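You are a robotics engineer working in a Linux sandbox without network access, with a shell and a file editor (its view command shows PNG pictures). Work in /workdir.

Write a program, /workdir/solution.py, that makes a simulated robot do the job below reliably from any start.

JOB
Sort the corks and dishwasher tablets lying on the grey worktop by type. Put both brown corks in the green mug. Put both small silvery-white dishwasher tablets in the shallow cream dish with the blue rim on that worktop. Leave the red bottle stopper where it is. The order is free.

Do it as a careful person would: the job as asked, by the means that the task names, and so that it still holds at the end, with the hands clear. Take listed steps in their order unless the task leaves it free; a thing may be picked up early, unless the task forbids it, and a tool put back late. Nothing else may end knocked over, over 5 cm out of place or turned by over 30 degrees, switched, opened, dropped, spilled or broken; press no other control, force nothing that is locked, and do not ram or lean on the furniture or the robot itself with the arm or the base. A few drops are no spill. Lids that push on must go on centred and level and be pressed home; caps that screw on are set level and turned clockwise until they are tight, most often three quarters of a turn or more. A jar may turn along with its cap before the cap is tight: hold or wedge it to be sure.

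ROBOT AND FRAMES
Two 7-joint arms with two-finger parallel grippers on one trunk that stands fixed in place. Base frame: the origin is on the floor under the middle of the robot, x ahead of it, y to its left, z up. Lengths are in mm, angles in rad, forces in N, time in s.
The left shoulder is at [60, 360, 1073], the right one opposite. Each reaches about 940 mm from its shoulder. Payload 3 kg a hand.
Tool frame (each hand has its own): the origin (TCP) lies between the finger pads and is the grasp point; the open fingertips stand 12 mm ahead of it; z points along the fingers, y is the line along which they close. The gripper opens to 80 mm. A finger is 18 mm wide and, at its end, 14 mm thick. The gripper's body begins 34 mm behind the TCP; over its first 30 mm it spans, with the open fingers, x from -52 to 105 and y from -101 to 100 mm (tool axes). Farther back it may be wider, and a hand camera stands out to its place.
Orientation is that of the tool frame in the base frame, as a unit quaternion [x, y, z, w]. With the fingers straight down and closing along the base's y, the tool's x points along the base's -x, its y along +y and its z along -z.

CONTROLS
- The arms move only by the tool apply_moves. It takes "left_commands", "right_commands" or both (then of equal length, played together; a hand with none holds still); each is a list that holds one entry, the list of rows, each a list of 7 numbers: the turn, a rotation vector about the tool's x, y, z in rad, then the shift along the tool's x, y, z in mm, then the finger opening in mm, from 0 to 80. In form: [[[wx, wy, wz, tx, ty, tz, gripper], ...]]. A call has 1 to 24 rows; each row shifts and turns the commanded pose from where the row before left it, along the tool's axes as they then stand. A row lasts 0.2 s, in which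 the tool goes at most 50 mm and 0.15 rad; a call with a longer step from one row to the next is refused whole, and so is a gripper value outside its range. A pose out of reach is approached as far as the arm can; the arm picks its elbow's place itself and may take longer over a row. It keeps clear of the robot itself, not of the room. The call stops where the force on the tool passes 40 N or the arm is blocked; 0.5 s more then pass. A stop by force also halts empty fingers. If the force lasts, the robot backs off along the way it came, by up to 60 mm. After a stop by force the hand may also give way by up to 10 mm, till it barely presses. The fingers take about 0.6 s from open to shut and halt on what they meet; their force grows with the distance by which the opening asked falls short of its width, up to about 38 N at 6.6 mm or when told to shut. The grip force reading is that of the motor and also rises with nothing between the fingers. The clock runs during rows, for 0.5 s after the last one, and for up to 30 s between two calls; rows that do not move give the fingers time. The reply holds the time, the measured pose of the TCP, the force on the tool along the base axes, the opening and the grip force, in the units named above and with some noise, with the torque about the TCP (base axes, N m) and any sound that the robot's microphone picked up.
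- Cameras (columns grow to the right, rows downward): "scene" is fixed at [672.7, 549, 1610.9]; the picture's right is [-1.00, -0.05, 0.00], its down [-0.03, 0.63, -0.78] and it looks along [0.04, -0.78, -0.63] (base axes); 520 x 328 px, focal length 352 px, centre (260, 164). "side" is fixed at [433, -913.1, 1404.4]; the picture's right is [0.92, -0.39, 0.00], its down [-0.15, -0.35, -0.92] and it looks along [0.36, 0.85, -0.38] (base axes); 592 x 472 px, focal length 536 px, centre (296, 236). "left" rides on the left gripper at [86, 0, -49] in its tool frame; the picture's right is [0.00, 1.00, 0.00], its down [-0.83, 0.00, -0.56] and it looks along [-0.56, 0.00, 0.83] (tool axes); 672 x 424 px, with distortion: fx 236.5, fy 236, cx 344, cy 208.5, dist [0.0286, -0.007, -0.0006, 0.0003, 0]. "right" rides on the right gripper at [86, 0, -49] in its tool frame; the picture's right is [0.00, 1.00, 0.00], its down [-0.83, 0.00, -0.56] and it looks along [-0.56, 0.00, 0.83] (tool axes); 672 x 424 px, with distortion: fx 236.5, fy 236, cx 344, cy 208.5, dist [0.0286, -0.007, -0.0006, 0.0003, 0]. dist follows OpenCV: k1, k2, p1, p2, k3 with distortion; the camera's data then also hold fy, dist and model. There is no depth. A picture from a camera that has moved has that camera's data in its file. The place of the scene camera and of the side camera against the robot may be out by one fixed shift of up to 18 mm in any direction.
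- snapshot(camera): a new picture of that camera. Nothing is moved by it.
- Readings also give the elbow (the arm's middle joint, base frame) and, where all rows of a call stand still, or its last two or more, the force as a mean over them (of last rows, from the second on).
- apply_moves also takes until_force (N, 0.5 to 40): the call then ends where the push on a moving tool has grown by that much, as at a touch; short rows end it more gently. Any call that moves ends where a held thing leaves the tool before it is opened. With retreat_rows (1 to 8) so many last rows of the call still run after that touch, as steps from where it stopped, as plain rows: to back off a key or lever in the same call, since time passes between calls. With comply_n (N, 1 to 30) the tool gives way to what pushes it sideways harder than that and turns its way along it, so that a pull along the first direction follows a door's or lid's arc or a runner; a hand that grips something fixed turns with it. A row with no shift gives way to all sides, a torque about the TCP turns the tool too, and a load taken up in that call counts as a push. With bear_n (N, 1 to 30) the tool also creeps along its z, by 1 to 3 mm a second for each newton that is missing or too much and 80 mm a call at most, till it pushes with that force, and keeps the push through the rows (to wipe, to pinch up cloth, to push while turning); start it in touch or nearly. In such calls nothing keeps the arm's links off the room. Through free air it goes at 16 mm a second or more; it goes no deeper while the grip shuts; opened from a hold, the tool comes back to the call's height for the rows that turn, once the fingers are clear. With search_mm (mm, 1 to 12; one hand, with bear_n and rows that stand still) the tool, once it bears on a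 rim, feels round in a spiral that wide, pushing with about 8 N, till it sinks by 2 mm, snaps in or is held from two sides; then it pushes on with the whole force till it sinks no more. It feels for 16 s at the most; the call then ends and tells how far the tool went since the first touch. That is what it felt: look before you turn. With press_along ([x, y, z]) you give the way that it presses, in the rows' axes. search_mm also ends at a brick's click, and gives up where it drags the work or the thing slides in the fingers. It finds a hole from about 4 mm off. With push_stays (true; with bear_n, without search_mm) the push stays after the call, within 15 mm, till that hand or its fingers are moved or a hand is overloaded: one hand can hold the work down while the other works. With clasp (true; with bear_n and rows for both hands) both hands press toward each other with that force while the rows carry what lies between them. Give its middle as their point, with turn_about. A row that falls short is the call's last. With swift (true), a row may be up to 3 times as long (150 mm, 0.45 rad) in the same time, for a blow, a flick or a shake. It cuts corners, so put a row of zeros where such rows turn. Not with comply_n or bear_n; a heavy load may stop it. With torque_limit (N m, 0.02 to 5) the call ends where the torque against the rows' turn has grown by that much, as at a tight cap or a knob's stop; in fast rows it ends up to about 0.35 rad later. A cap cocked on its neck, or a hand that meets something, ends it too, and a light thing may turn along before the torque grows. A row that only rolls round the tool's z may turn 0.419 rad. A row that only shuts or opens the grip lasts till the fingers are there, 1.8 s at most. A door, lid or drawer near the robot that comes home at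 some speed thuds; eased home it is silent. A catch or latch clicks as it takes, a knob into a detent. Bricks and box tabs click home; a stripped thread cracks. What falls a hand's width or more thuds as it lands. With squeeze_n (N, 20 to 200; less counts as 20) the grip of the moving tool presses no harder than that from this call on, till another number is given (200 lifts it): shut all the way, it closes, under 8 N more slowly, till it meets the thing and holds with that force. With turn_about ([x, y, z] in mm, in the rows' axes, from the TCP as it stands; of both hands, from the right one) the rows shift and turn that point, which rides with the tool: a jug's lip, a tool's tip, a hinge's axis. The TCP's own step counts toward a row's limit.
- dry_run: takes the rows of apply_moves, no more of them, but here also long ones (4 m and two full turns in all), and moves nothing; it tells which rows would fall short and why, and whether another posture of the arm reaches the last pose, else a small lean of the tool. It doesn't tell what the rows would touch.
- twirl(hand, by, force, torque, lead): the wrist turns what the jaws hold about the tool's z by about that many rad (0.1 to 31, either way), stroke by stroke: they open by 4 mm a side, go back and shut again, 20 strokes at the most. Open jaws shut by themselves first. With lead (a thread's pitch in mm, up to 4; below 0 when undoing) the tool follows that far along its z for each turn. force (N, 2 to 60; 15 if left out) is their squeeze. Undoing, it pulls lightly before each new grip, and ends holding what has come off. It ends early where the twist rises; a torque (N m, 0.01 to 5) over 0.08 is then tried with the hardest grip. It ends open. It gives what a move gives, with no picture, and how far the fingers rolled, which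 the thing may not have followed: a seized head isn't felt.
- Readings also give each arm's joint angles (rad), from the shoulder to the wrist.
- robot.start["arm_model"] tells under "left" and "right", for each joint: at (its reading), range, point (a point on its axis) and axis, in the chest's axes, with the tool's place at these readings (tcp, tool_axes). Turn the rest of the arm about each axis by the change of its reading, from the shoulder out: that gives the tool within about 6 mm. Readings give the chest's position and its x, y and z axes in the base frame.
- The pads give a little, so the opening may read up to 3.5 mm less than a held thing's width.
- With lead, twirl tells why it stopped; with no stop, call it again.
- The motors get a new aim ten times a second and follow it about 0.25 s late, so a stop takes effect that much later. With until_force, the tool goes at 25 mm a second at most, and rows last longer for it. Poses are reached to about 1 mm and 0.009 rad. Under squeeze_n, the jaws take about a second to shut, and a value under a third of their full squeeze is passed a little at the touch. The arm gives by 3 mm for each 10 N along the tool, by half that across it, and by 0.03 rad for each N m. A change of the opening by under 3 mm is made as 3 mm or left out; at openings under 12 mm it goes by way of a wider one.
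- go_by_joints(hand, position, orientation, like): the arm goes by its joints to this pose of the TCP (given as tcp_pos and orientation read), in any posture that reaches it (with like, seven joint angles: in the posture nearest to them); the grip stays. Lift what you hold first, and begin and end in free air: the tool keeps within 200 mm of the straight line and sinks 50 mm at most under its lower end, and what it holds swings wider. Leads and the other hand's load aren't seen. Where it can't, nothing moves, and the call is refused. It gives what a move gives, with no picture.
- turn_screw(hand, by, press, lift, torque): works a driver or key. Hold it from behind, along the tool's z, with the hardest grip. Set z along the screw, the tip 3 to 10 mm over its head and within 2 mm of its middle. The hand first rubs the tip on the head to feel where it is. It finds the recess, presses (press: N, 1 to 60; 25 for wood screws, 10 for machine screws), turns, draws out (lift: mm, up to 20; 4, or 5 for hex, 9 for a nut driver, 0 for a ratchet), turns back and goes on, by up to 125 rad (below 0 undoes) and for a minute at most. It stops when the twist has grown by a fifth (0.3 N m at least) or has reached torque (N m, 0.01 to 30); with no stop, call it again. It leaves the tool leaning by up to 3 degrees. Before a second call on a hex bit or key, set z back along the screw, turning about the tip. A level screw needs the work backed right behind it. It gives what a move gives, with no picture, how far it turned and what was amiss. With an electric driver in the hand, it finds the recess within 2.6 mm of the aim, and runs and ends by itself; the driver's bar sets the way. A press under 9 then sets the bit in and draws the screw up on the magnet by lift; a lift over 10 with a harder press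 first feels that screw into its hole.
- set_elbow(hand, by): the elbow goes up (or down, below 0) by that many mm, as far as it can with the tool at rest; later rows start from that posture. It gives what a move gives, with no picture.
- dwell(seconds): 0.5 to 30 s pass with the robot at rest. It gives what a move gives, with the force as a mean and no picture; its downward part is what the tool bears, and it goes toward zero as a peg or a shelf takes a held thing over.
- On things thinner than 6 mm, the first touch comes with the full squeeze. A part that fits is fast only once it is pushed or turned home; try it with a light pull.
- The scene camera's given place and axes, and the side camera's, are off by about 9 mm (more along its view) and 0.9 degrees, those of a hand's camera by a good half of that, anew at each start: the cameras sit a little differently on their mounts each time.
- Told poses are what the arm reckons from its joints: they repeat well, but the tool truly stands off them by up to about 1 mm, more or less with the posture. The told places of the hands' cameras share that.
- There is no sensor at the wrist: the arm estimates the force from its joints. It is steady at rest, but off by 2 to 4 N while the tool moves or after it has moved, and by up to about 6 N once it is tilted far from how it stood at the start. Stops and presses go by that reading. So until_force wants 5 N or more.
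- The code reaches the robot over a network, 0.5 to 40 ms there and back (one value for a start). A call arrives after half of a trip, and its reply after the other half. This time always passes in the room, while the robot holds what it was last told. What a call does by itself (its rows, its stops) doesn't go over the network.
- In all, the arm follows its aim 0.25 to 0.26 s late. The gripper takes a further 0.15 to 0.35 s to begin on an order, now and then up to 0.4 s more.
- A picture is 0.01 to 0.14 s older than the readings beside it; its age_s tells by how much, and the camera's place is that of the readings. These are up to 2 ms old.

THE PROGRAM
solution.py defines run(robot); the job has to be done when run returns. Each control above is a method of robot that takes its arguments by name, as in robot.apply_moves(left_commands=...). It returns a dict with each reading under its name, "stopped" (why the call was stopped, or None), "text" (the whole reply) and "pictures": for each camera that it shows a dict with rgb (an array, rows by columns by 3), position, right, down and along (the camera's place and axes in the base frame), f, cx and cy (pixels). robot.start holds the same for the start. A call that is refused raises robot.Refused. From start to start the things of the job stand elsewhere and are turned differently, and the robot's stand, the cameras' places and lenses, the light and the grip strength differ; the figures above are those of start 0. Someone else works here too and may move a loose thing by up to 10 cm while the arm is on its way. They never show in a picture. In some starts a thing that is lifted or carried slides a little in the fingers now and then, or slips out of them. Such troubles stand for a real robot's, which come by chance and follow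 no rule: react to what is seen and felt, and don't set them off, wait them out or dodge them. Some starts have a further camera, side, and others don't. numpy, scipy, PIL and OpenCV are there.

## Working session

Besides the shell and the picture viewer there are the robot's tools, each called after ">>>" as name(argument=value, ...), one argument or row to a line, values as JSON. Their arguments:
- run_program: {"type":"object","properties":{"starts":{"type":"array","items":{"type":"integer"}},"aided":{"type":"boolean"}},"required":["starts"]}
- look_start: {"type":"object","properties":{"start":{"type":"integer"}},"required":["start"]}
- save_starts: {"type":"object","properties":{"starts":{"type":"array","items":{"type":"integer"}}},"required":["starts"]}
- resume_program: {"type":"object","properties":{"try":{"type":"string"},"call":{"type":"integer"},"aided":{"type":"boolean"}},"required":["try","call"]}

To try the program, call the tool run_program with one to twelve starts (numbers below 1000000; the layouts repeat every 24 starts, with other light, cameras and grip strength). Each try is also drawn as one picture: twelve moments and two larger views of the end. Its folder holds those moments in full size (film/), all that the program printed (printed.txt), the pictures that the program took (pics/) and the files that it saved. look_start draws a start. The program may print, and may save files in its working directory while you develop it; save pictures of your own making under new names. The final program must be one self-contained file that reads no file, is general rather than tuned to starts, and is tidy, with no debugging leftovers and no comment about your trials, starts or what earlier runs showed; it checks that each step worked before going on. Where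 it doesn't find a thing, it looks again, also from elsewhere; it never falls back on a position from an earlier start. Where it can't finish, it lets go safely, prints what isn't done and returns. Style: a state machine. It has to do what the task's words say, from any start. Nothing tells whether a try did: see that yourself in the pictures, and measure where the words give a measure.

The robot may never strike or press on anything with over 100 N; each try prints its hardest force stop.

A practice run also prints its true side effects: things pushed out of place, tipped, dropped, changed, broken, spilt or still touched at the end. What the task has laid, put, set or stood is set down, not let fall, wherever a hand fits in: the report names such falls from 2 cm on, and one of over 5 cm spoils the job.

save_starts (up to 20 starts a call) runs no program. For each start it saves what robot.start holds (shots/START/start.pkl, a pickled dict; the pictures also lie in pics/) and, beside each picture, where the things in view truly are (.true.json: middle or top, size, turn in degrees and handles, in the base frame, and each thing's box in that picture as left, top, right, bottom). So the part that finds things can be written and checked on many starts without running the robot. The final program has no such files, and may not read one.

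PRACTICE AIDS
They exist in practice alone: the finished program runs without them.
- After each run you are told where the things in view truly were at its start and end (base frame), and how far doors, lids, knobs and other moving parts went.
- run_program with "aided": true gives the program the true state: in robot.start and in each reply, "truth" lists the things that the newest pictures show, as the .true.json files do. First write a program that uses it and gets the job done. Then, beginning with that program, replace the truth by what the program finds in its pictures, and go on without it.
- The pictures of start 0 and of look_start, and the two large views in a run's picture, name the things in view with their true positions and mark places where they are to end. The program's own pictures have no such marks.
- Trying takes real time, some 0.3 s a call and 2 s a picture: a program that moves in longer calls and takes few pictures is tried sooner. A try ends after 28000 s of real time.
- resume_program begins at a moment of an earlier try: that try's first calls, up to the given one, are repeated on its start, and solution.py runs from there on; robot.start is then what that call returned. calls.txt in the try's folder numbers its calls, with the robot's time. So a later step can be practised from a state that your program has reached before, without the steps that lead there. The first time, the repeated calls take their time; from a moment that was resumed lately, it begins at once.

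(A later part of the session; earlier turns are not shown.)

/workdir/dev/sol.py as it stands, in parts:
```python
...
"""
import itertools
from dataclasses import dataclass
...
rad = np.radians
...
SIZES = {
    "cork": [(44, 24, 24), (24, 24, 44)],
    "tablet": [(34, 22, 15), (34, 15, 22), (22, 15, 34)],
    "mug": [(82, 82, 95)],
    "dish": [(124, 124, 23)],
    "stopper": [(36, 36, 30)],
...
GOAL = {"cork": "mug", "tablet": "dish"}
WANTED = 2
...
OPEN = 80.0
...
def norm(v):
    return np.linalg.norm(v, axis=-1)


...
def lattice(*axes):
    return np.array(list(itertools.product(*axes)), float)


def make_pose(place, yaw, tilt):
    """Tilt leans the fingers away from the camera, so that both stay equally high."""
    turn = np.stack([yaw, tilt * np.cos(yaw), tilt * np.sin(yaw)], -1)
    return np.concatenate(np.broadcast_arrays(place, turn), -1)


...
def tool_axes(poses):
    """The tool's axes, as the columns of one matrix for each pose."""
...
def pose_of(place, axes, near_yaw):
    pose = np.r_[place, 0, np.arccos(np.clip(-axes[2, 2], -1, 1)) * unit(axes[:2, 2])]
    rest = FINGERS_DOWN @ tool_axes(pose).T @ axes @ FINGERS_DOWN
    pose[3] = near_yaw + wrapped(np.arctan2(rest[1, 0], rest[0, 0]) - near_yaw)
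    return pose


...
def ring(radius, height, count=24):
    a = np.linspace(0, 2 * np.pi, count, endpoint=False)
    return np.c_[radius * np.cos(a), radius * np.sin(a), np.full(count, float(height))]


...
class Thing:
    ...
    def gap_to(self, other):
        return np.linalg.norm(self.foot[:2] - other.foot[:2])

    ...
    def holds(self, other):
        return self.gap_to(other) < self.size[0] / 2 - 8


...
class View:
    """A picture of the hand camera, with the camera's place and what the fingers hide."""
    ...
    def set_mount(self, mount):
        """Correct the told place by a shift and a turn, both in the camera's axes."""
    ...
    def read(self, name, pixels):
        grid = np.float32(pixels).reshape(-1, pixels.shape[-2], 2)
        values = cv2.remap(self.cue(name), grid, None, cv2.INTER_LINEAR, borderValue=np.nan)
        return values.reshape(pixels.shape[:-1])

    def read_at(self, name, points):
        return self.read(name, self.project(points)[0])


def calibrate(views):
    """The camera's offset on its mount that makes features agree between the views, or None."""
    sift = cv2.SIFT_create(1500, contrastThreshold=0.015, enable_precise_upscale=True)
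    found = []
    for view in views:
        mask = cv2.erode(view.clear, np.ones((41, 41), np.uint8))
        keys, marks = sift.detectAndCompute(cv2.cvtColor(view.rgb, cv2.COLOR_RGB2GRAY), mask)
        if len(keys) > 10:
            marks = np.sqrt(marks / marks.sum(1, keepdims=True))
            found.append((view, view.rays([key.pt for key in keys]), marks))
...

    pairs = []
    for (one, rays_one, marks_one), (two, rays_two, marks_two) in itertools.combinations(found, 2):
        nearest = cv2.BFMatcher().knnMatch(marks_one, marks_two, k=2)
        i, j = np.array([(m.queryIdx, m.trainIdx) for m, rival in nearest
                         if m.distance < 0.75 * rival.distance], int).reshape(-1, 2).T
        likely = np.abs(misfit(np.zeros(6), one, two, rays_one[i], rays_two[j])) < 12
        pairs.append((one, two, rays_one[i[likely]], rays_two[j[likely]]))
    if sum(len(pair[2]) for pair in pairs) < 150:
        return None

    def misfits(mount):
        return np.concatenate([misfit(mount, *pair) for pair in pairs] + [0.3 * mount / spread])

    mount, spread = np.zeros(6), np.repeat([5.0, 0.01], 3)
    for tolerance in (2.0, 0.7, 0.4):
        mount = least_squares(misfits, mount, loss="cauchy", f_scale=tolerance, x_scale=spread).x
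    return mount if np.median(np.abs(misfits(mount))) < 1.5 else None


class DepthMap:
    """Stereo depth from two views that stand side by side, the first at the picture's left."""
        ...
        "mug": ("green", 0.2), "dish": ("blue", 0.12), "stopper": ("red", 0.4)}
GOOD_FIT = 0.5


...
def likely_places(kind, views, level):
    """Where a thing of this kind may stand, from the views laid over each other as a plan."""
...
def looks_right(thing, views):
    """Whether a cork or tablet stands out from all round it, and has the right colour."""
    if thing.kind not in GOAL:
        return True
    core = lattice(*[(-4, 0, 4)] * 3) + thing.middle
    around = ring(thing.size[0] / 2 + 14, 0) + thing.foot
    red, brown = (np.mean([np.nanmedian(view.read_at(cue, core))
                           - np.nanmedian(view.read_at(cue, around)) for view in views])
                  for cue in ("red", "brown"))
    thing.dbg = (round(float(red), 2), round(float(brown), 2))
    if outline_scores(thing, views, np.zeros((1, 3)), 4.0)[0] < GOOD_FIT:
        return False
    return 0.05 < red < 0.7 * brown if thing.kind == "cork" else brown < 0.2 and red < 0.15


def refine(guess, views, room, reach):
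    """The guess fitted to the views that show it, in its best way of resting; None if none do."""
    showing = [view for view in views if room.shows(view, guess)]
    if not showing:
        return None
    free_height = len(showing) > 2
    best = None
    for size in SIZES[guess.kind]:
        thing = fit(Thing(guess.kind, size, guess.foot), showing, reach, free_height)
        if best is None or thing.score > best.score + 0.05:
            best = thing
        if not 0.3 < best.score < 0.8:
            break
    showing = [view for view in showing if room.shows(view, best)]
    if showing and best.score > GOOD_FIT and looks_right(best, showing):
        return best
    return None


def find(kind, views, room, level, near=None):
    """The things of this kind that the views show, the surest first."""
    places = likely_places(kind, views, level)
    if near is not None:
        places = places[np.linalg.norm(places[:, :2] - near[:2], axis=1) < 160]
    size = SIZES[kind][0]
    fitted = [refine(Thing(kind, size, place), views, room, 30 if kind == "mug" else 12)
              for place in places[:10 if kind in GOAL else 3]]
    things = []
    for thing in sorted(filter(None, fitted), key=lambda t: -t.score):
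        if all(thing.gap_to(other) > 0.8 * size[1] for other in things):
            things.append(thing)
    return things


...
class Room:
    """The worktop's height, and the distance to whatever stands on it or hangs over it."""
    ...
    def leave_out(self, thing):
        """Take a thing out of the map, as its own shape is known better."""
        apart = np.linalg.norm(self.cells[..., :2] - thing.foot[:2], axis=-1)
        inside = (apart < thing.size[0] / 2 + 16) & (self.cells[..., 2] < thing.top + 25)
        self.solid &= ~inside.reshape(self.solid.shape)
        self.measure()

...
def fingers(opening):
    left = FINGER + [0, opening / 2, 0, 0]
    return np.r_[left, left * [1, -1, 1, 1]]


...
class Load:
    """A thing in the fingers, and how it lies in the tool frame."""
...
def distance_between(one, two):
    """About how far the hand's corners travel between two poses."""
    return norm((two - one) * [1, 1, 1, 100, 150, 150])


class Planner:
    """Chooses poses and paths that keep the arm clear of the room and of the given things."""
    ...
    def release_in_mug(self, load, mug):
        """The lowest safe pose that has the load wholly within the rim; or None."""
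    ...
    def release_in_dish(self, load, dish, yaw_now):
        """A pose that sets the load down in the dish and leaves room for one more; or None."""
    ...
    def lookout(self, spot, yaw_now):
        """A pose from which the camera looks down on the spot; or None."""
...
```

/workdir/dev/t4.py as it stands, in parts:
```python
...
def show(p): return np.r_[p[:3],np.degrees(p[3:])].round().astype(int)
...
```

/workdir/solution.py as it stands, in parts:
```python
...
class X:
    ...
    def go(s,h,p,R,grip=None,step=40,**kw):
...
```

View /workdir/out/m.png

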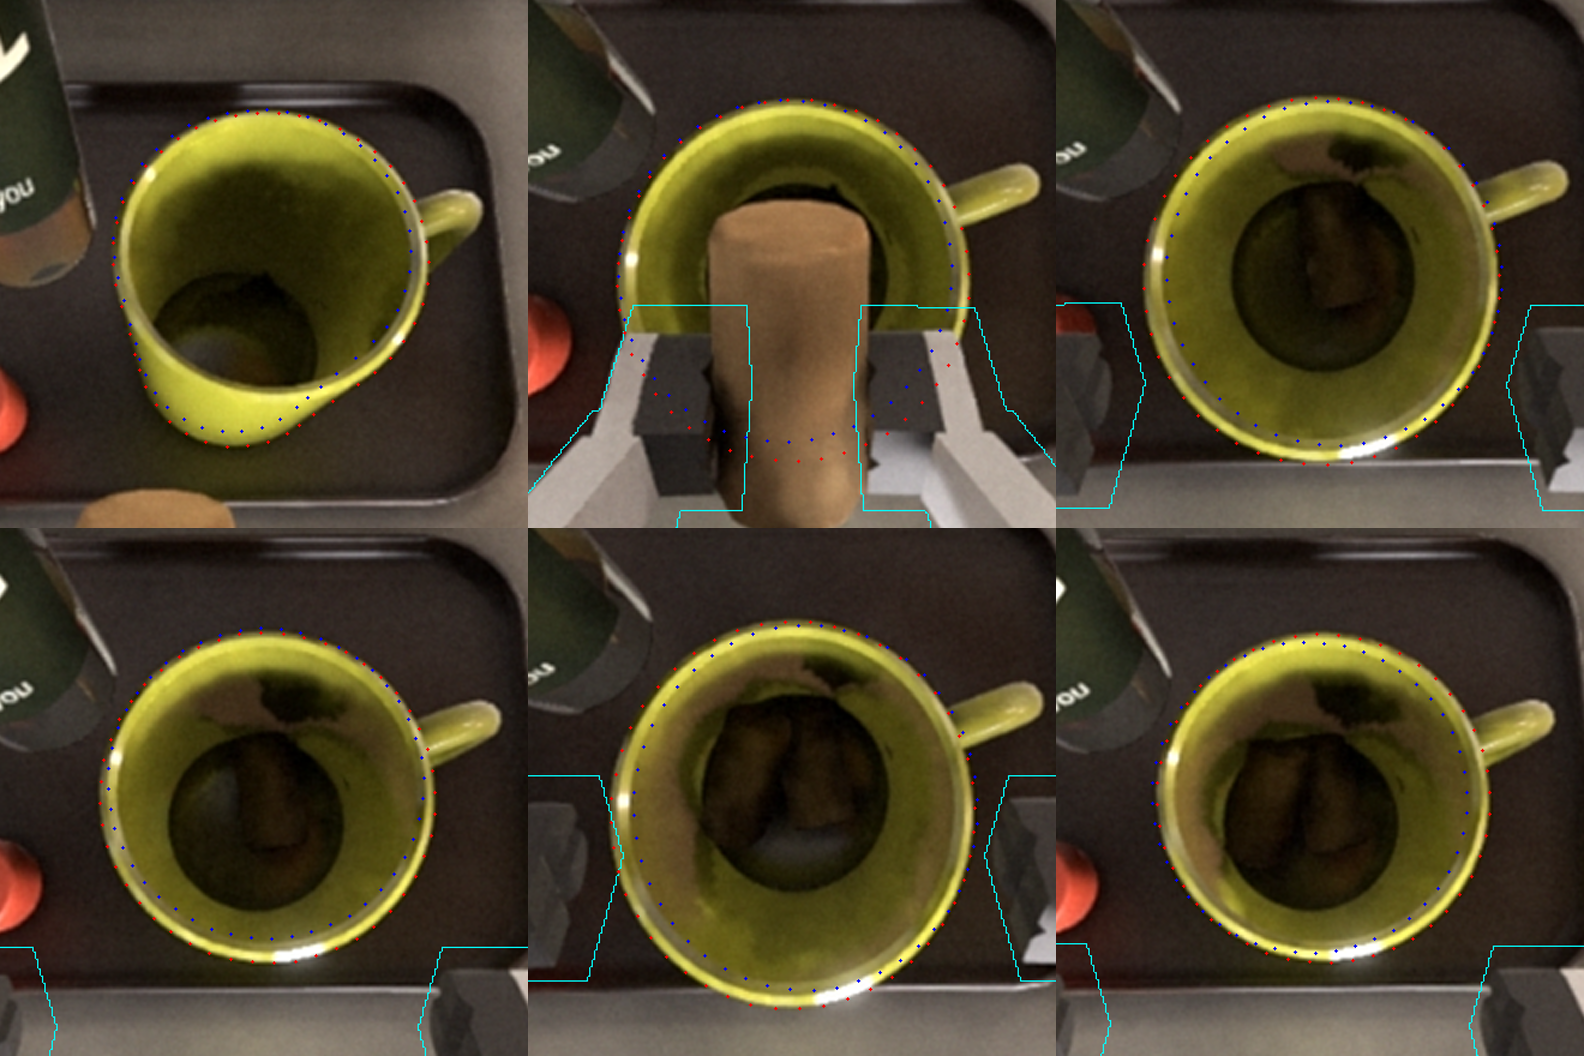

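```bash
cd /workdir && python3 - <<'E'
b=open('src/b_see.py').read()
b=b.replace('''    """The camera's offset on its mount that makes features agree between the views, or None."""''','''    """The camera's offset on its mount that makes features agree between the views."""''')
b=b.replace('''    if sum(len(pair[2]) for pair in pairs) < 150:
        return None
''','''    if sum(len(pair[2]) for pair in pairs) < 150:
        return np.zeros(6)
''')
b=b.replace("return mount if np.median(np.abs(misfits(mount))) < 1.5 else None","return mount if np.median(np.abs(misfits(mount))) < 1.5 else np.zeros(6)")
b=b.replace("    free_height = len(showing) > 2\n","    free_height = len(showing) > 2 or guess.kind in GOAL.values()\n")
b=b.replace('''    if thing.kind not in GOAL:
        return True
    core''','''    if thing.kind not in GOAL:
        return True
    core''')
b=b.replace("    thing.dbg = (round(float(red), 2), round(float(brown), 2))\n","")
b=b.replace('''    return 0.05 < red < 0.7 * brown if thing.kind == "cork" else brown < 0.2 and red < 0.15''','''    if thing.kind == "cork":
        return brown > 0.28 and 0.05 < red < 0.7 * brown
    return brown < 0.2 and red < 0.15''')
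b=b.replace("GOOD_FIT = 0.5\n",'''GOOD_FIT = {"cork": 0.45, "tablet": 0.68, "mug": 0.5, "dish": 0.5, "stopper": 0.5}\n''')
b=b.replace("[0] < GOOD_FIT:","[0] < 0.8 * GOOD_FIT[thing.kind]:")
b=b.replace("best.score > GOOD_FIT and","best.score > GOOD_FIT[best.kind] and")
b=b.replace('''def find(kind, views, room, level, near=None):
    """The things of this kind that the views show, the surest first."""
    places = likely_places(kind, views, level)
    if near is not None:
        places = places[np.linalg.norm(places[:, :2] - near[:2], axis=1) < 160]
''','''def find(kind, views, room, near=None, within=0):
    """The things of this kind that the views show, the surest first."""
    places = likely_places(kind, views, room.level)
    if near is not None:
        places = places[norm(places[:, :2] - near[:2]) < within]
''')
b+='''

def corks_in(mug, view):
    """How many corks lie in the mug, by the area of its bottom that is redder than its rim."""
    across = lattice(*[range(-34, 35, 2)] * 2, (18,))
    bottom = across[norm(across[:, :2]) < 34] + mug.foot
    rim = ring(mug.size[0] / 2 - 3, mug.size[2] - 3) + mug.foot
    red, green, _ = np.moveaxis(np.log(cv2.GaussianBlur(np.float32(view.rgb), (0, 0), 2) + 2), -1, 0)
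    view.cues["dark red"] = red - green
    area = 4 * np.sum(view.read_at("dark red", bottom) > np.median(view.read_at("dark red", rim)) + 0.22)
    return int(area > 500) + int(area > 1600)
'''
open('src/b_see.py','w').write(b)
E
cat > src/e_arm.py <<'E'


# ------------------------------------------------------------------------------------ moving

class Hindered(Exception):
    """A move could not be made as planned."""


class Slipped(Exception):
    """The load has left the fingers."""


def rows_to(start, end, opening, step):
    """Rows for a straight move, no more than one call takes, and whether they reach the end."""
    turn = abs(end[3] - start[3]) + norm(end[4:] - start[4:])
    count = int(max(norm(end[:3] - start[:3]) / step, turn / 0.12)) + 1
    poses = np.linspace(start, end, count + 1)[:25]
    axes = tool_axes(poses)
    back = np.swapaxes(axes[:-1], 1, 2)
    turns = Rotation.from_matrix(back @ axes[1:]).as_rotvec()
    shifts = (back @ np.diff(poses[:, :3], axis=0)[..., None])[..., 0]
    return np.c_[turns, shifts, np.full(len(turns), opening)].tolist(), count <= 24


def read_pose(reply, hand, near_yaw):
    axes = Rotation.from_quat(reply[hand + "_orientation"]).as_matrix()
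    return pose_of(reply[hand + "_tcp_pos"], axes, near_yaw)


class Arm:
    """The right arm, with its fingers and its camera."""
    SQUEEZE = 25.0
    TOUCH = 7.0

    def __init__(self, robot):
        self.robot, self.mount = robot, np.zeros(6)
        self.pose = read_pose(robot.start, "right", 0.8)
        self.opening = self.width = OPEN
        self.load = None

    def tip(self, opening=0.0):
        """The balls of the load and of the fingers, at their present or a wider opening."""
        return self.load.tip(self.width) if self.load else fingers(max(self.width, opening))

    def look(self):
        picture = self.robot.snapshot(camera="right")["pictures"]["right"]
        view = View(picture, self.pose, self.width, self.load.corners if self.load else None)
        view.set_mount(self.mount)
        return view

    def play(self, rows, near_yaw, **options):
        reply = self.robot.apply_moves(right_commands=[rows], **options)
        self.pose, self.width = read_pose(reply, "right", near_yaw), reply["right_width"]
        return reply["stopped"]

    def set_fingers(self, opening):
        self.opening = float(opening)
        self.play([[0.0] * 6 + [self.opening]] * 4, self.pose[3], squeeze_n=self.SQUEEZE)

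    def try_move(self, target, step=30.0, **options):
        """Go straight to the pose, or as far as it goes; returns the distance that is left."""
        last = stopped = False
        while not (last or stopped):
            rows, last = rows_to(self.pose, target, self.opening, step)
            before = distance_between(self.pose, target)
            midway = self.pose[3] + np.clip(target[3] - self.pose[3], -3, 3) / 2
            stopped = self.play(rows, midway, **options)
            stopped = stopped or distance_between(self.pose, target) > before - 10
            if self.load and stopped:
                self.set_fingers(0)
            if self.load and self.width < self.load.width - 9:
                self.load = None
                raise Slipped
        return distance_between(self.pose, target)

    def move(self, target, step=30.0):
        """Go straight to the pose; where that fails, go back."""
        start = self.pose
        if distance_between(start, target) > 1.5 and self.try_move(target, step) > 10:
            self.try_move(start, step)
            raise Hindered("the arm did not arrive")

    def feel_to(self, target):
        """Go slowly to the pose, ending at a touch; returns the distance that is left."""
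        return self.try_move(target, 4.0, until_force=self.TOUCH)

    def take(self, load):
        """Shut the fingers, and open them again unless they hold something of the right width."""
        opening = self.opening
        self.set_fingers(0)
        if -5 < self.width - load.width < 9:
            self.load = load
        else:
            self.set_fingers(opening)

    def let_go(self, opening):
        opening = min(max(opening, self.width + 7), OPEN)
        self.load = None
        self.set_fingers(opening)
        if self.width < opening - 4:
            self.set_fingers(opening)


def park_left_arm(robot):
    start, end = read_pose(robot.start, "left", 0.0), make_pose(np.array([420, 380, 1250]), 0, 0)
    robot.apply_moves(left_commands=[rows_to(start, end, OPEN, 35.0)[0]])
E
cat > src/f_sorter.py <<'E'


# ------------------------------------------------------------------------- the state machine

# Poses close to the robot: a sweep for the stereo depth, and views from other sides.
SWEEP = [make_pose(np.array([540, y, 1220]), 0, rad(18)) for y in range(-440, 121, 80)]
ROUND_VIEWS = [make_pose(np.array(place), rad(yaw), rad(tilt)) for place, yaw, tilt in (
    ((580, -60, 1120), -45, 0), ((600, -170, 1150), 0, -20), ((580, -280, 1120), 45, 0),
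    ((580, -320, 1180), 140, -30), ((580, -100, 1180), 180, -35))]
REST = make_pose(np.array([520, -250, 1200]), rad(90), 0)
MOST_TURNS = 40


class State(enum.Enum):
    """Each state is the method of Sorter with that name, which returns the next state."""
    SURVEY = "survey"
    CHOOSE = "choose"
    APPROACH = "approach"
    GRASP = "grasp"
    CARRY = "carry"
    RELEASE = "release"
    CHECK = "check"
    SEARCH = "search"
    PUT_BACK = "put_back"
    REVIEW = "review"
    RETIRE = "retire"
    END = "end"


class Sorter:
    def __init__(self, robot):
        self.robot, self.arm, self.room = robot, Arm(robot), None
        self.things = []                    # all that is known to stand on the worktop
        self.sorted = dict.fromkeys(GOAL, 0)
        self.last_seen = {}                 # for each kind, where one went missing
        self.hopeless = set()
        self.failed_grasps = []
        self.target = self.pick = self.sought = None
        self.turns = 0

    def run(self):
        state = State.SURVEY
        while state is not State.END:
            try:
                state = getattr(self, state.value)()
            except Slipped:
                print(f"The {self.target.kind} slipped out of the fingers.")
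                self.sought = self.target.kind
                self.last_seen[self.sought] = self.arm.pose[:3]
                state = State.SEARCH
            except (Hindered, self.robot.Refused) as trouble:
                print(f"Trouble in step {state.value}: {trouble}")
                state = self.after_trouble(state)
        for kind, count in self.sorted.items():
            if count < WANTED:
                print(f"Not done: {WANTED - count} {kind}(s) not seen in the {GOAL[kind]}.")

    def after_trouble(self, state):
        self.turns += 1
        if state is State.RETIRE or self.room is None:
            return State.END
        if self.arm.load:
            return State.RETIRE if state is State.PUT_BACK else State.PUT_BACK
        return State.CHOOSE

    # What is known.

    def known(self, kind):
        return next((thing for thing in self.things if thing.kind == kind), None)

    def loose(self, kind):
        goal = self.known(GOAL[kind])
        return [thing for thing in self.things
                if thing.kind == kind and not (goal and goal.holds(thing))]

    def notice(self, thing):
        """Put a thing on the list, in place of what was believed of it."""
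        self.things = [old for old in self.things if old.kind != thing.kind
                       or (old.kind in GOAL and old.gap_to(thing) > 15)] + [thing]

    def forget(self, thing):
        self.things = [old for old in self.things if old is not thing]
        self.last_seen[thing.kind] = thing.foot

    def take_in(self, views, near=None, within=0):
        """Notice all that the views show; returns it."""
        seen = []
        for kind in SIZES:
            seen += find(kind, views, self.room, near, within)[:WANTED if kind in GOAL else 1]
        for thing in seen:
            self.notice(thing)
        return seen

    def planner(self, without=None):
        return Planner(self.room, [thing for thing in self.things if thing is not without])

    def travel(self, pose, opening=OPEN):
        arm = self.arm
        path = self.planner().path(arm.pose, pose, arm.tip(opening), bool(arm.load))
        if path is None:
            raise Hindered("no clear path")
        if not arm.load:
            arm.opening = float(opening)
        for stop in path:
            arm.move(stop)
        if not arm.load and abs(arm.width - opening) > 4:
            arm.set_fingers(opening)

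    def plan_release(self):
        load, goal = self.arm.load, self.known(GOAL[self.target.kind])
        if goal.kind == "mug":
            return self.planner(goal).release_in_mug(load, goal)
        return self.planner(goal).release_in_dish(load, goal, self.arm.pose[3])

    # The states.

    def survey(self):
        """Calibrate the camera, map the room and find the things."""
        park_left_arm(self.robot)
        views = []
        for pose in SWEEP + ROUND_VIEWS:
            self.arm.move(pose, 40.0)
            views.append(self.arm.look())
        self.arm.mount = calibrate(views)
        for view in views:
            view.set_mount(self.arm.mount)
        self.room = Room([DepthMap(*views[i:i + 2]) for i in range(len(SWEEP) - 1)])
        seen = self.take_in(views)
        # The feet of flat things tell the worktop's height more finely than the stereo does.
        feet = [thing.foot[2] for thing in seen if thing.kind in ("tablet", "dish")]
        self.room.level = np.median(feet + [self.room.level])
        for thing in seen:
            if thing.top > self.room.level + Room.LOWEST - 5 and thing.kind not in GOAL:
                self.room.leave_out(thing)
        return State.CHOOSE

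    def choose(self):
        """Choose the thing that is easiest to take, or what to look for."""
        self.turns += 1
        kinds = [kind for kind in GOAL if self.sorted[kind] < WANTED and kind not in self.hopeless]
        if self.turns > MOST_TURNS:
            return State.RETIRE
        if not kinds:
            return State.REVIEW
        options = [(self.planner(thing).grasp(thing, self.arm.pose[3], self.failed_grasps), thing)
                   for kind in kinds if self.known(GOAL[kind]) for thing in self.loose(kind)]
        options = [option for option in options if option[0]]
        if not options:
            self.sought = kinds[0] if self.known(GOAL[kinds[0]]) else GOAL[kinds[0]]
            return State.SEARCH
        self.pick, self.target = min(options, key=lambda option: option[0].cost)
        return State.APPROACH

    def approach(self):
        """Go over the thing and see whether it is still there."""
        self.travel(self.pick.hover, self.pick.opening)
        expected = self.target
        self.forget(expected)
        self.take_in([self.arm.look()], expected.foot, 130)
        self.target = next((thing for thing in self.loose(expected.kind)
                            if thing.gap_to(expected) < 10), None)
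        return State.GRASP if self.target else State.CHOOSE

    def grasp(self):
        """Go down, see the thing between the fingers, take it and lift it."""
        arm, target = self.arm, self.target
        self.pick = self.planner(target).grasp(target, arm.pose[3], self.failed_grasps)
        if self.pick is None:
            return State.CHOOSE
        self.failed_grasps.append(self.pick.pose)
        self.travel(self.pick.hover, self.pick.opening)
        if arm.feel_to(self.pick.pose) < 6:
            seen = refine(target, [arm.look()], self.room, 8)
            if seen and seen.gap_to(target) < 6:
                arm.take(Load(seen, arm.pose))
        if arm.load:
            self.failed_grasps.pop()
            self.forget(target)
        arm.move(self.pick.hover, 15.0)
        return State.CARRY if arm.load else State.CHOOSE

    def carry(self):
        """Take the load over its goal and see whether that is still there."""
        self.turns += 1
        place = self.plan_release()
        if place is None or self.turns > MOST_TURNS:
            self.hopeless.add(self.target.kind)
            return State.PUT_BACK
        self.travel(place.hover)
        expected, view = self.known(GOAL[self.target.kind]), self.arm.look()
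        goal = refine(expected, [view], self.room, 14)
        if goal is None:
            self.forget(expected)
            self.sought = expected.kind
            return State.SEARCH
        self.notice(goal)
        return State.RELEASE if goal.gap_to(expected) < 8 else State.CARRY

    def release(self):
        """Lower the load into its goal and let go."""
        arm, place = self.arm, self.plan_release()
        if place is None:
            return State.CARRY
        self.travel(place.hover)
        if arm.feel_to(place.pose) < (5 if self.target.kind == "cork" else 16):
            arm.let_go(place.opening)
        arm.move(place.hover, 15.0)
        return State.CARRY if arm.load else State.CHECK

    def check(self):
        """Count what lies in the goal, from elsewhere too if the last thing does not show."""
        kind = self.target.kind
        self.arm.set_fingers(OPEN)
        count = self.count_sorted(kind)
        if count <= self.sorted[kind]:
            self.last_seen[kind] = self.known(GOAL[kind]).foot
            pose = self.planner().lookout(self.last_seen[kind], self.arm.pose[3])
            if pose is not None:
                self.travel(pose)
                count = max(count, self.count_sorted(kind))
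        self.sorted[kind] += count > self.sorted[kind]
        return State.CHOOSE

    def count_sorted(self, kind):
        view, goal = self.arm.look(), self.known(GOAL[kind])
        goal = refine(goal, [view], self.room, 14)
        if goal is None:
            return 0
        self.notice(goal)
        if kind == "cork":
            return corks_in(goal, view)
        tablets = tablets_in(goal, view, self.room)
        self.things = [thing for thing in self.things
                       if thing.kind != kind or not goal.holds(thing)] + tablets
        return len(tablets)

    def search(self):
        """Look for what is missing: where it was last, round about there, then all over."""
        arm, kind, level = self.arm, self.sought, self.room.level
        spots = lattice((self.room.edge + 110, self.room.edge + 330), (-350, -100, 120), (level,))
        if kind in self.last_seen:
            last = np.r_[self.last_seen[kind][:2], level]
            spots = [last] + sorted(spots, key=lambda spot: norm(spot - last))
        for spot in spots:
            pose = self.planner().lookout(spot, arm.pose[3])
            if pose is None:
                continue
            self.travel(pose)
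            self.take_in([arm.look()], spot, 250)
            if arm.load and self.known(kind):
                return State.CARRY
            if not arm.load and (self.loose(kind) if kind in GOAL else self.known(kind)):
                return State.CHOOSE
        self.hopeless.update(item for item, goal in GOAL.items() if kind in (item, goal))
        return State.PUT_BACK if arm.load else State.CHOOSE

    def put_back(self):
        """Set the load down where it was taken."""
        self.travel(self.pick.hover)
        self.arm.feel_to(self.pick.pose)
        self.arm.let_go(self.pick.opening)
        self.notice(self.target)
        self.arm.move(self.pick.hover, 15.0)
        return State.CHOOSE

    def review(self):
        """Look over the whole worktop for a cork or tablet that is not in its place."""
        views = []
        for pose in ROUND_VIEWS[:1:-1]:
            self.travel(pose)
            views.append(self.arm.look())
        self.things = [thing for thing in self.things if thing.kind not in GOAL]
        self.take_in(views)
        again = [kind for kind in GOAL if self.loose(kind) and kind not in self.hopeless]
        for kind in again:
            self.sorted[kind] = WANTED - len(self.loose(kind))
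        return State.CHOOSE if again else State.RETIRE

    def retire(self):
        self.travel(REST)
        return State.END


def run(robot):
    Sorter(robot).run()
E
cat >> src/b_see.py <<'E'


def tablets_in(dish, view, room):
    return []
E
sed -i 's/^import itertools/import enum\nimport itertools/' src/a_head.py
cat > src/z_hook.py <<'E'


# ===== development hook (not in the final file) =====
import pickle, time, traceback
np.set_printoptions(precision=1, suppress=True, linewidth=220)
def _show(p): return np.r_[p[:3], np.degrees(p[3:])].round().astype(int)
def _th(t): return f"{t.kind}{t.foot}/{np.degrees(t.yaw):.0f}/h{t.size[2]}/{t.score:.2f}"
class _Spy:
    def __init__(s, r):
        s.r, s.start, s.Refused, s.last, s.log, s.calls, s.tag, s.S = r, r.start, r.Refused, r.start, [], [], '', None
    def apply_moves(s, **k):
        s.last = o = s.r.apply_moves(**k)
        s.calls.append((s.tag, k, {a: b for a, b in o.items() if a != 'pictures'}))
        h = 'right' if 'right_commands' in k else 'left'
        print(f"    #{len(s.calls)+len(s.log)} t={o['time']} n={len(k[h+'_commands'][0])}", _show(read_pose(o, h, 1.0)), 'w', o[h+'_width'], o[h+'_grip_force'], 'F', o[h+'_ft_force'], 'elb', o[h+'_elbow'], 'STOP ' + str(o['stopped']) + ' | ' + o['text'][-300:].replace('\n', ' ') if o['stopped'] else '', {a: b for a, b in o.items() if 'sound' in a or 'heard' in a} or '')
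        return o
    def snapshot(s, **k):
        o = s.r.snapshot(**k)
        d = dict(o); d['pictures'] = {a: dict(b) for a, b in o['pictures'].items()}
        for p in d['pictures'].values(): p['rgb'] = cv2.imencode('.png', np.asarray(p['rgb']))[1]
        a = s.S.arm
        d.update(tag=s.tag, state={x: y for x, y in s.last.items() if x != 'pictures'}, mount=a.mount, load=a.load.corners if a.load else None, level=s.S.room.level if s.S.room else None, things=[(t.kind, t.size, t.foot, t.yaw) for t in s.S.things])
        s.log.append(d); print('    snap', len(s.log) - 1)
        return o
def run(robot):
    spy = _Spy(robot); S = spy.S = Sorter(spy)
    def wrap(name):
        f = getattr(S, name)
        def g():
            spy.tag = name; t = time.process_time(); print('>>', name)
            r = f()
            print('  ->', r.name, f'cpu {time.process_time()-t:.1f}', S.sorted, *([_th(t) for t in S.things] if name not in ('choose', 'release', 'grasp') else []), ('target ' + _th(S.target) + f' pick {_show(S.pick.pose)} {S.pick.cost:.0f}') if name in ('choose', 'grasp') and S.target and S.pick else '', f'level {S.room.level:.1f} edge {S.room.edge:.0f} mount {S.arm.mount*[1,1,1,57,57,57]}' if name == 'survey' else '')
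            return r
        setattr(S, name, g)
    for st in State:
        if st is not State.END: wrap(st.value)
    try: S.run()
    except Exception: print(traceback.format_exc())
    pickle.dump(spy.log, open('log.pkl', 'wb')); pickle.dump(spy.calls, open('calls.pkl', 'wb'))
E
cat > dev/build.sh <<'E'
#!/bin/bash
cd /workdir; cat src/[a-y]_*.py > dev/sol.py
if [ "$1" = hook ]; then cat dev/sol.py src/z_hook.py > solution.py; fi
if [ "$1" = final ]; then cp dev/sol.py solution.py; fi
E
bash dev/build.sh hook; python3 -c "import solution"; python3 -m pyflakes dev/sol.py 2>&1 | head
```

```text
python3.13: No module named pyflakes
```

>>> run_program(
  starts=[0],
  aided=true,
)

```text
start 0: the program ran to its end; ended at 361 s after 217 calls; force stops 0; side effects: none; picture: runs/007_start0/film.png
truly, at the start (base frame, mm): cork middle [638.0, -150.0, 902.0], turned -90.0 degrees; mug middle [956.0, -373.0, 942.0], turned -70.0 degrees; cork middle [728.0, -330.0, 902.0], turned -90.0 degrees; dishwasher detergent tablet middle [749.0, -114.0, 897.0], turned -126.0 degrees; dishwasher tablet dish middle [690.0, 61.0, 902.0], turned -113.0 degrees; dishwasher detergent tablet middle [736.0, -212.0, 897.0], turned -109.0 degrees; bottle stopper middle [906.0, -252.0, 909.0], turned 100.0 degrees; tea towel middle [796.0, -507.0, 1126.0], its own corners [[759.0, -553.0, 891.0], [701.0, -553.0, 951.0], [793.0, -503.0, 1495.0], [761.0, -441.0, 1111.0]], 8% lying open
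truly, at the end (base frame, mm): cork middle [960.0, -356.0, 912.0], turned -95.0 degrees; mug middle [956.0, -373.0, 942.0], turned -70.0 degrees; cork middle [949.0, -371.0, 929.0], turned -94.0 degrees; dishwasher detergent tablet middle [681.0, 77.0, 905.0], turned -88.0 degrees; dishwasher tablet dish middle [690.0, 61.0, 902.0], turned -113.0 degrees; dishwasher detergent tablet middle [710.0, 58.0, 901.0], turned -97.0 degrees; bottle stopper middle [906.0, -252.0, 909.0], turned 100.0 degrees; tea towel middle [796.0, -507.0, 1126.0], its own corners [[759.0, -553.0, 891.0], [701.0, -553.0, 951.0], [793.0, -503.0, 1495.0], [761.0, -441.0, 1111.0]], 8% lying open; kitchen roll middle [850.0, -165.0, 1002.0], turned -90.0 degrees
truly, parts that move: lamp button slides from 0 (shut) to 4 (open) mm: -0 at the start, -0 to -0 on the way, -0 at the end; cutlery drawer slides from 0 (shut) to 359 (open) mm: 0 at the start, 0 to 0 on the way, 0 at the end; utensil drawer slides from 0 (shut) to 359 (open) mm: 0 at the start, 0 to 0 on the way, 0 at the end; oven temperature dial turns from 0 (shut) to 260 (open) degrees: 0 at the start, 0 to 0 on the way, 0 at the end
.2] elb [265.1, -253.0, 1304.0]  
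    #196 t=323.6 n=4 [ 672 -251 1027   65   -8  -26] w 80.0 0.0 F [0.6, 0.4, 2.6] elb [254.0, -292.1, 1327.0]  
    #197 t=324.5 n=2 [ 684 -301 1026   67  -10  -26] w 80.0 0.1 F [-0.1, 0.0, 2.6] elb [262.9, -304.0, 1323.0]  
    snap 61
    #199 t=328.6 n=16 [ 628  158 1027  135   20  -20] w 80.0 0.0 F [-0.5, 1.3, 1.6] elb [259.1, -147.0, 1219.9]  
    snap 62
    #201 t=331.7 n=10 [ 792  -69 1000  165   46  -15] w 80.0 0.1 F [-2.6, 0.1, 0.7] elb [284.2, -251.0, 1284.9]  
    snap 63
    #203 t=335.9 n=3 [ 750 -132  997  169   56  -18] w 80.0 0.1 F [-1.0, 0.1, -0.5] elb [247.0, -262.9, 1323.1]  
    #204 t=337.6 n=5 [ 761 -271 1007  162   47  -14] w 80.0 0.1 F [-1.9, -0.5, -0.3] elb [247.0, -319.8, 1338.1]  
    #205 t=338.7 n=3 [ 799 -325 1006  159   42  -12] w 80.0 0.1 F [-2.1, -0.8, -1.2] elb [270.9, -349.0, 1322.0]  
    snap 64
    #207 t=343.8 n=4 [ 744 -246 1001  163   48  -13] w 80.0 0.0 F [-0.3, -1.6, 0.9] elb [240.1, -311.0, 1341.1]  
    #208 t=346.6 n=11 [761  63 987 165  52 -14] w 80.0 0.0 F [-1.6, -1.2, -1.0] elb [277.1, -189.2, 1246.9]  
    #209 t=347.8 n=3 [782 146 990 162  52 -13] w 80.0 0.0 F [-2.6, -0.8, -1.2] elb [299.0, -152.9, 1155.0]  
    snap 65
  -> CHOOSE cpu 11.6 {'cork': 2, 'tablet': 0} cork[521.6 185.2 890.6]/-90/h24/0.61 cork[495.7  66.2 890.6]/-93/h24/0.51 cork[495.4 235.  890.6]/-90/h24/0.54 tablet[709.8  56.9 890.6]/82/h15/0.92 tablet[680.2  76.4 890.6]/-87/h22/0.92 dish[688.4  62.5 891.8]/0/h23/0.84 mug[ 945.2 -354.4  894.9]/0/h95/0.80 stopper[ 907.1 -251.7  890.6]/0/h30/0.55  
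>> choose
  -> REVIEW cpu 0.0 {'cork': 2, 'tablet': 0}  
>> review
    #211 t=351.2 n=13 [ 579 -101 1179  180   35    0] w 80.0 0.2 F [-0.7, 0.4, 0.0] elb [74.0, -348.9, 1399.1]  
    snap 66
    #213 t=353.9 n=10 [ 580 -320 1181  140   23  -19] w 80.0 0.0 F [-0.6, 0.8, -0.9] elb [43.1, -369.1, 1399.2]  
    snap 67
    #215 t=358.3 n=19 [ 580 -280 1120   45    0    0] w 80.0 0.1 F [-0.5, 0.5, 1.6] elb [110.8, -351.9, 1394.8]  
    snap 68
  -> RETIRE cpu 0.8 {'cork': 2, 'tablet': 0} stopper[ 907.1 -251.7  890.6]/0/h30/0.55 mug[ 937.5 -353.8  898.6]/0/h95/0.79 dish[688.8  58.7 891.4]/0/h23/0.75  
>> retire
    #217 t=360.9 n=7 [ 520 -250 1199   90    0    0] w 80.0 0.1 F [1.2, -0.5, 0.4] elb [53.1, -363.0, 1398.8]  
  -> END cpu 0.0 {'cork': 2, 'tablet': 0} stopper[ 907.1 -251.7  890.6]/0/h30/0.55 mug[ 937.5 -353.8  898.6]/0/h95/0.79 dish[688.8  58.7 891.4]/0/h23/0.75  
Not done: 2 tablet(s) not seen in the dish.
```

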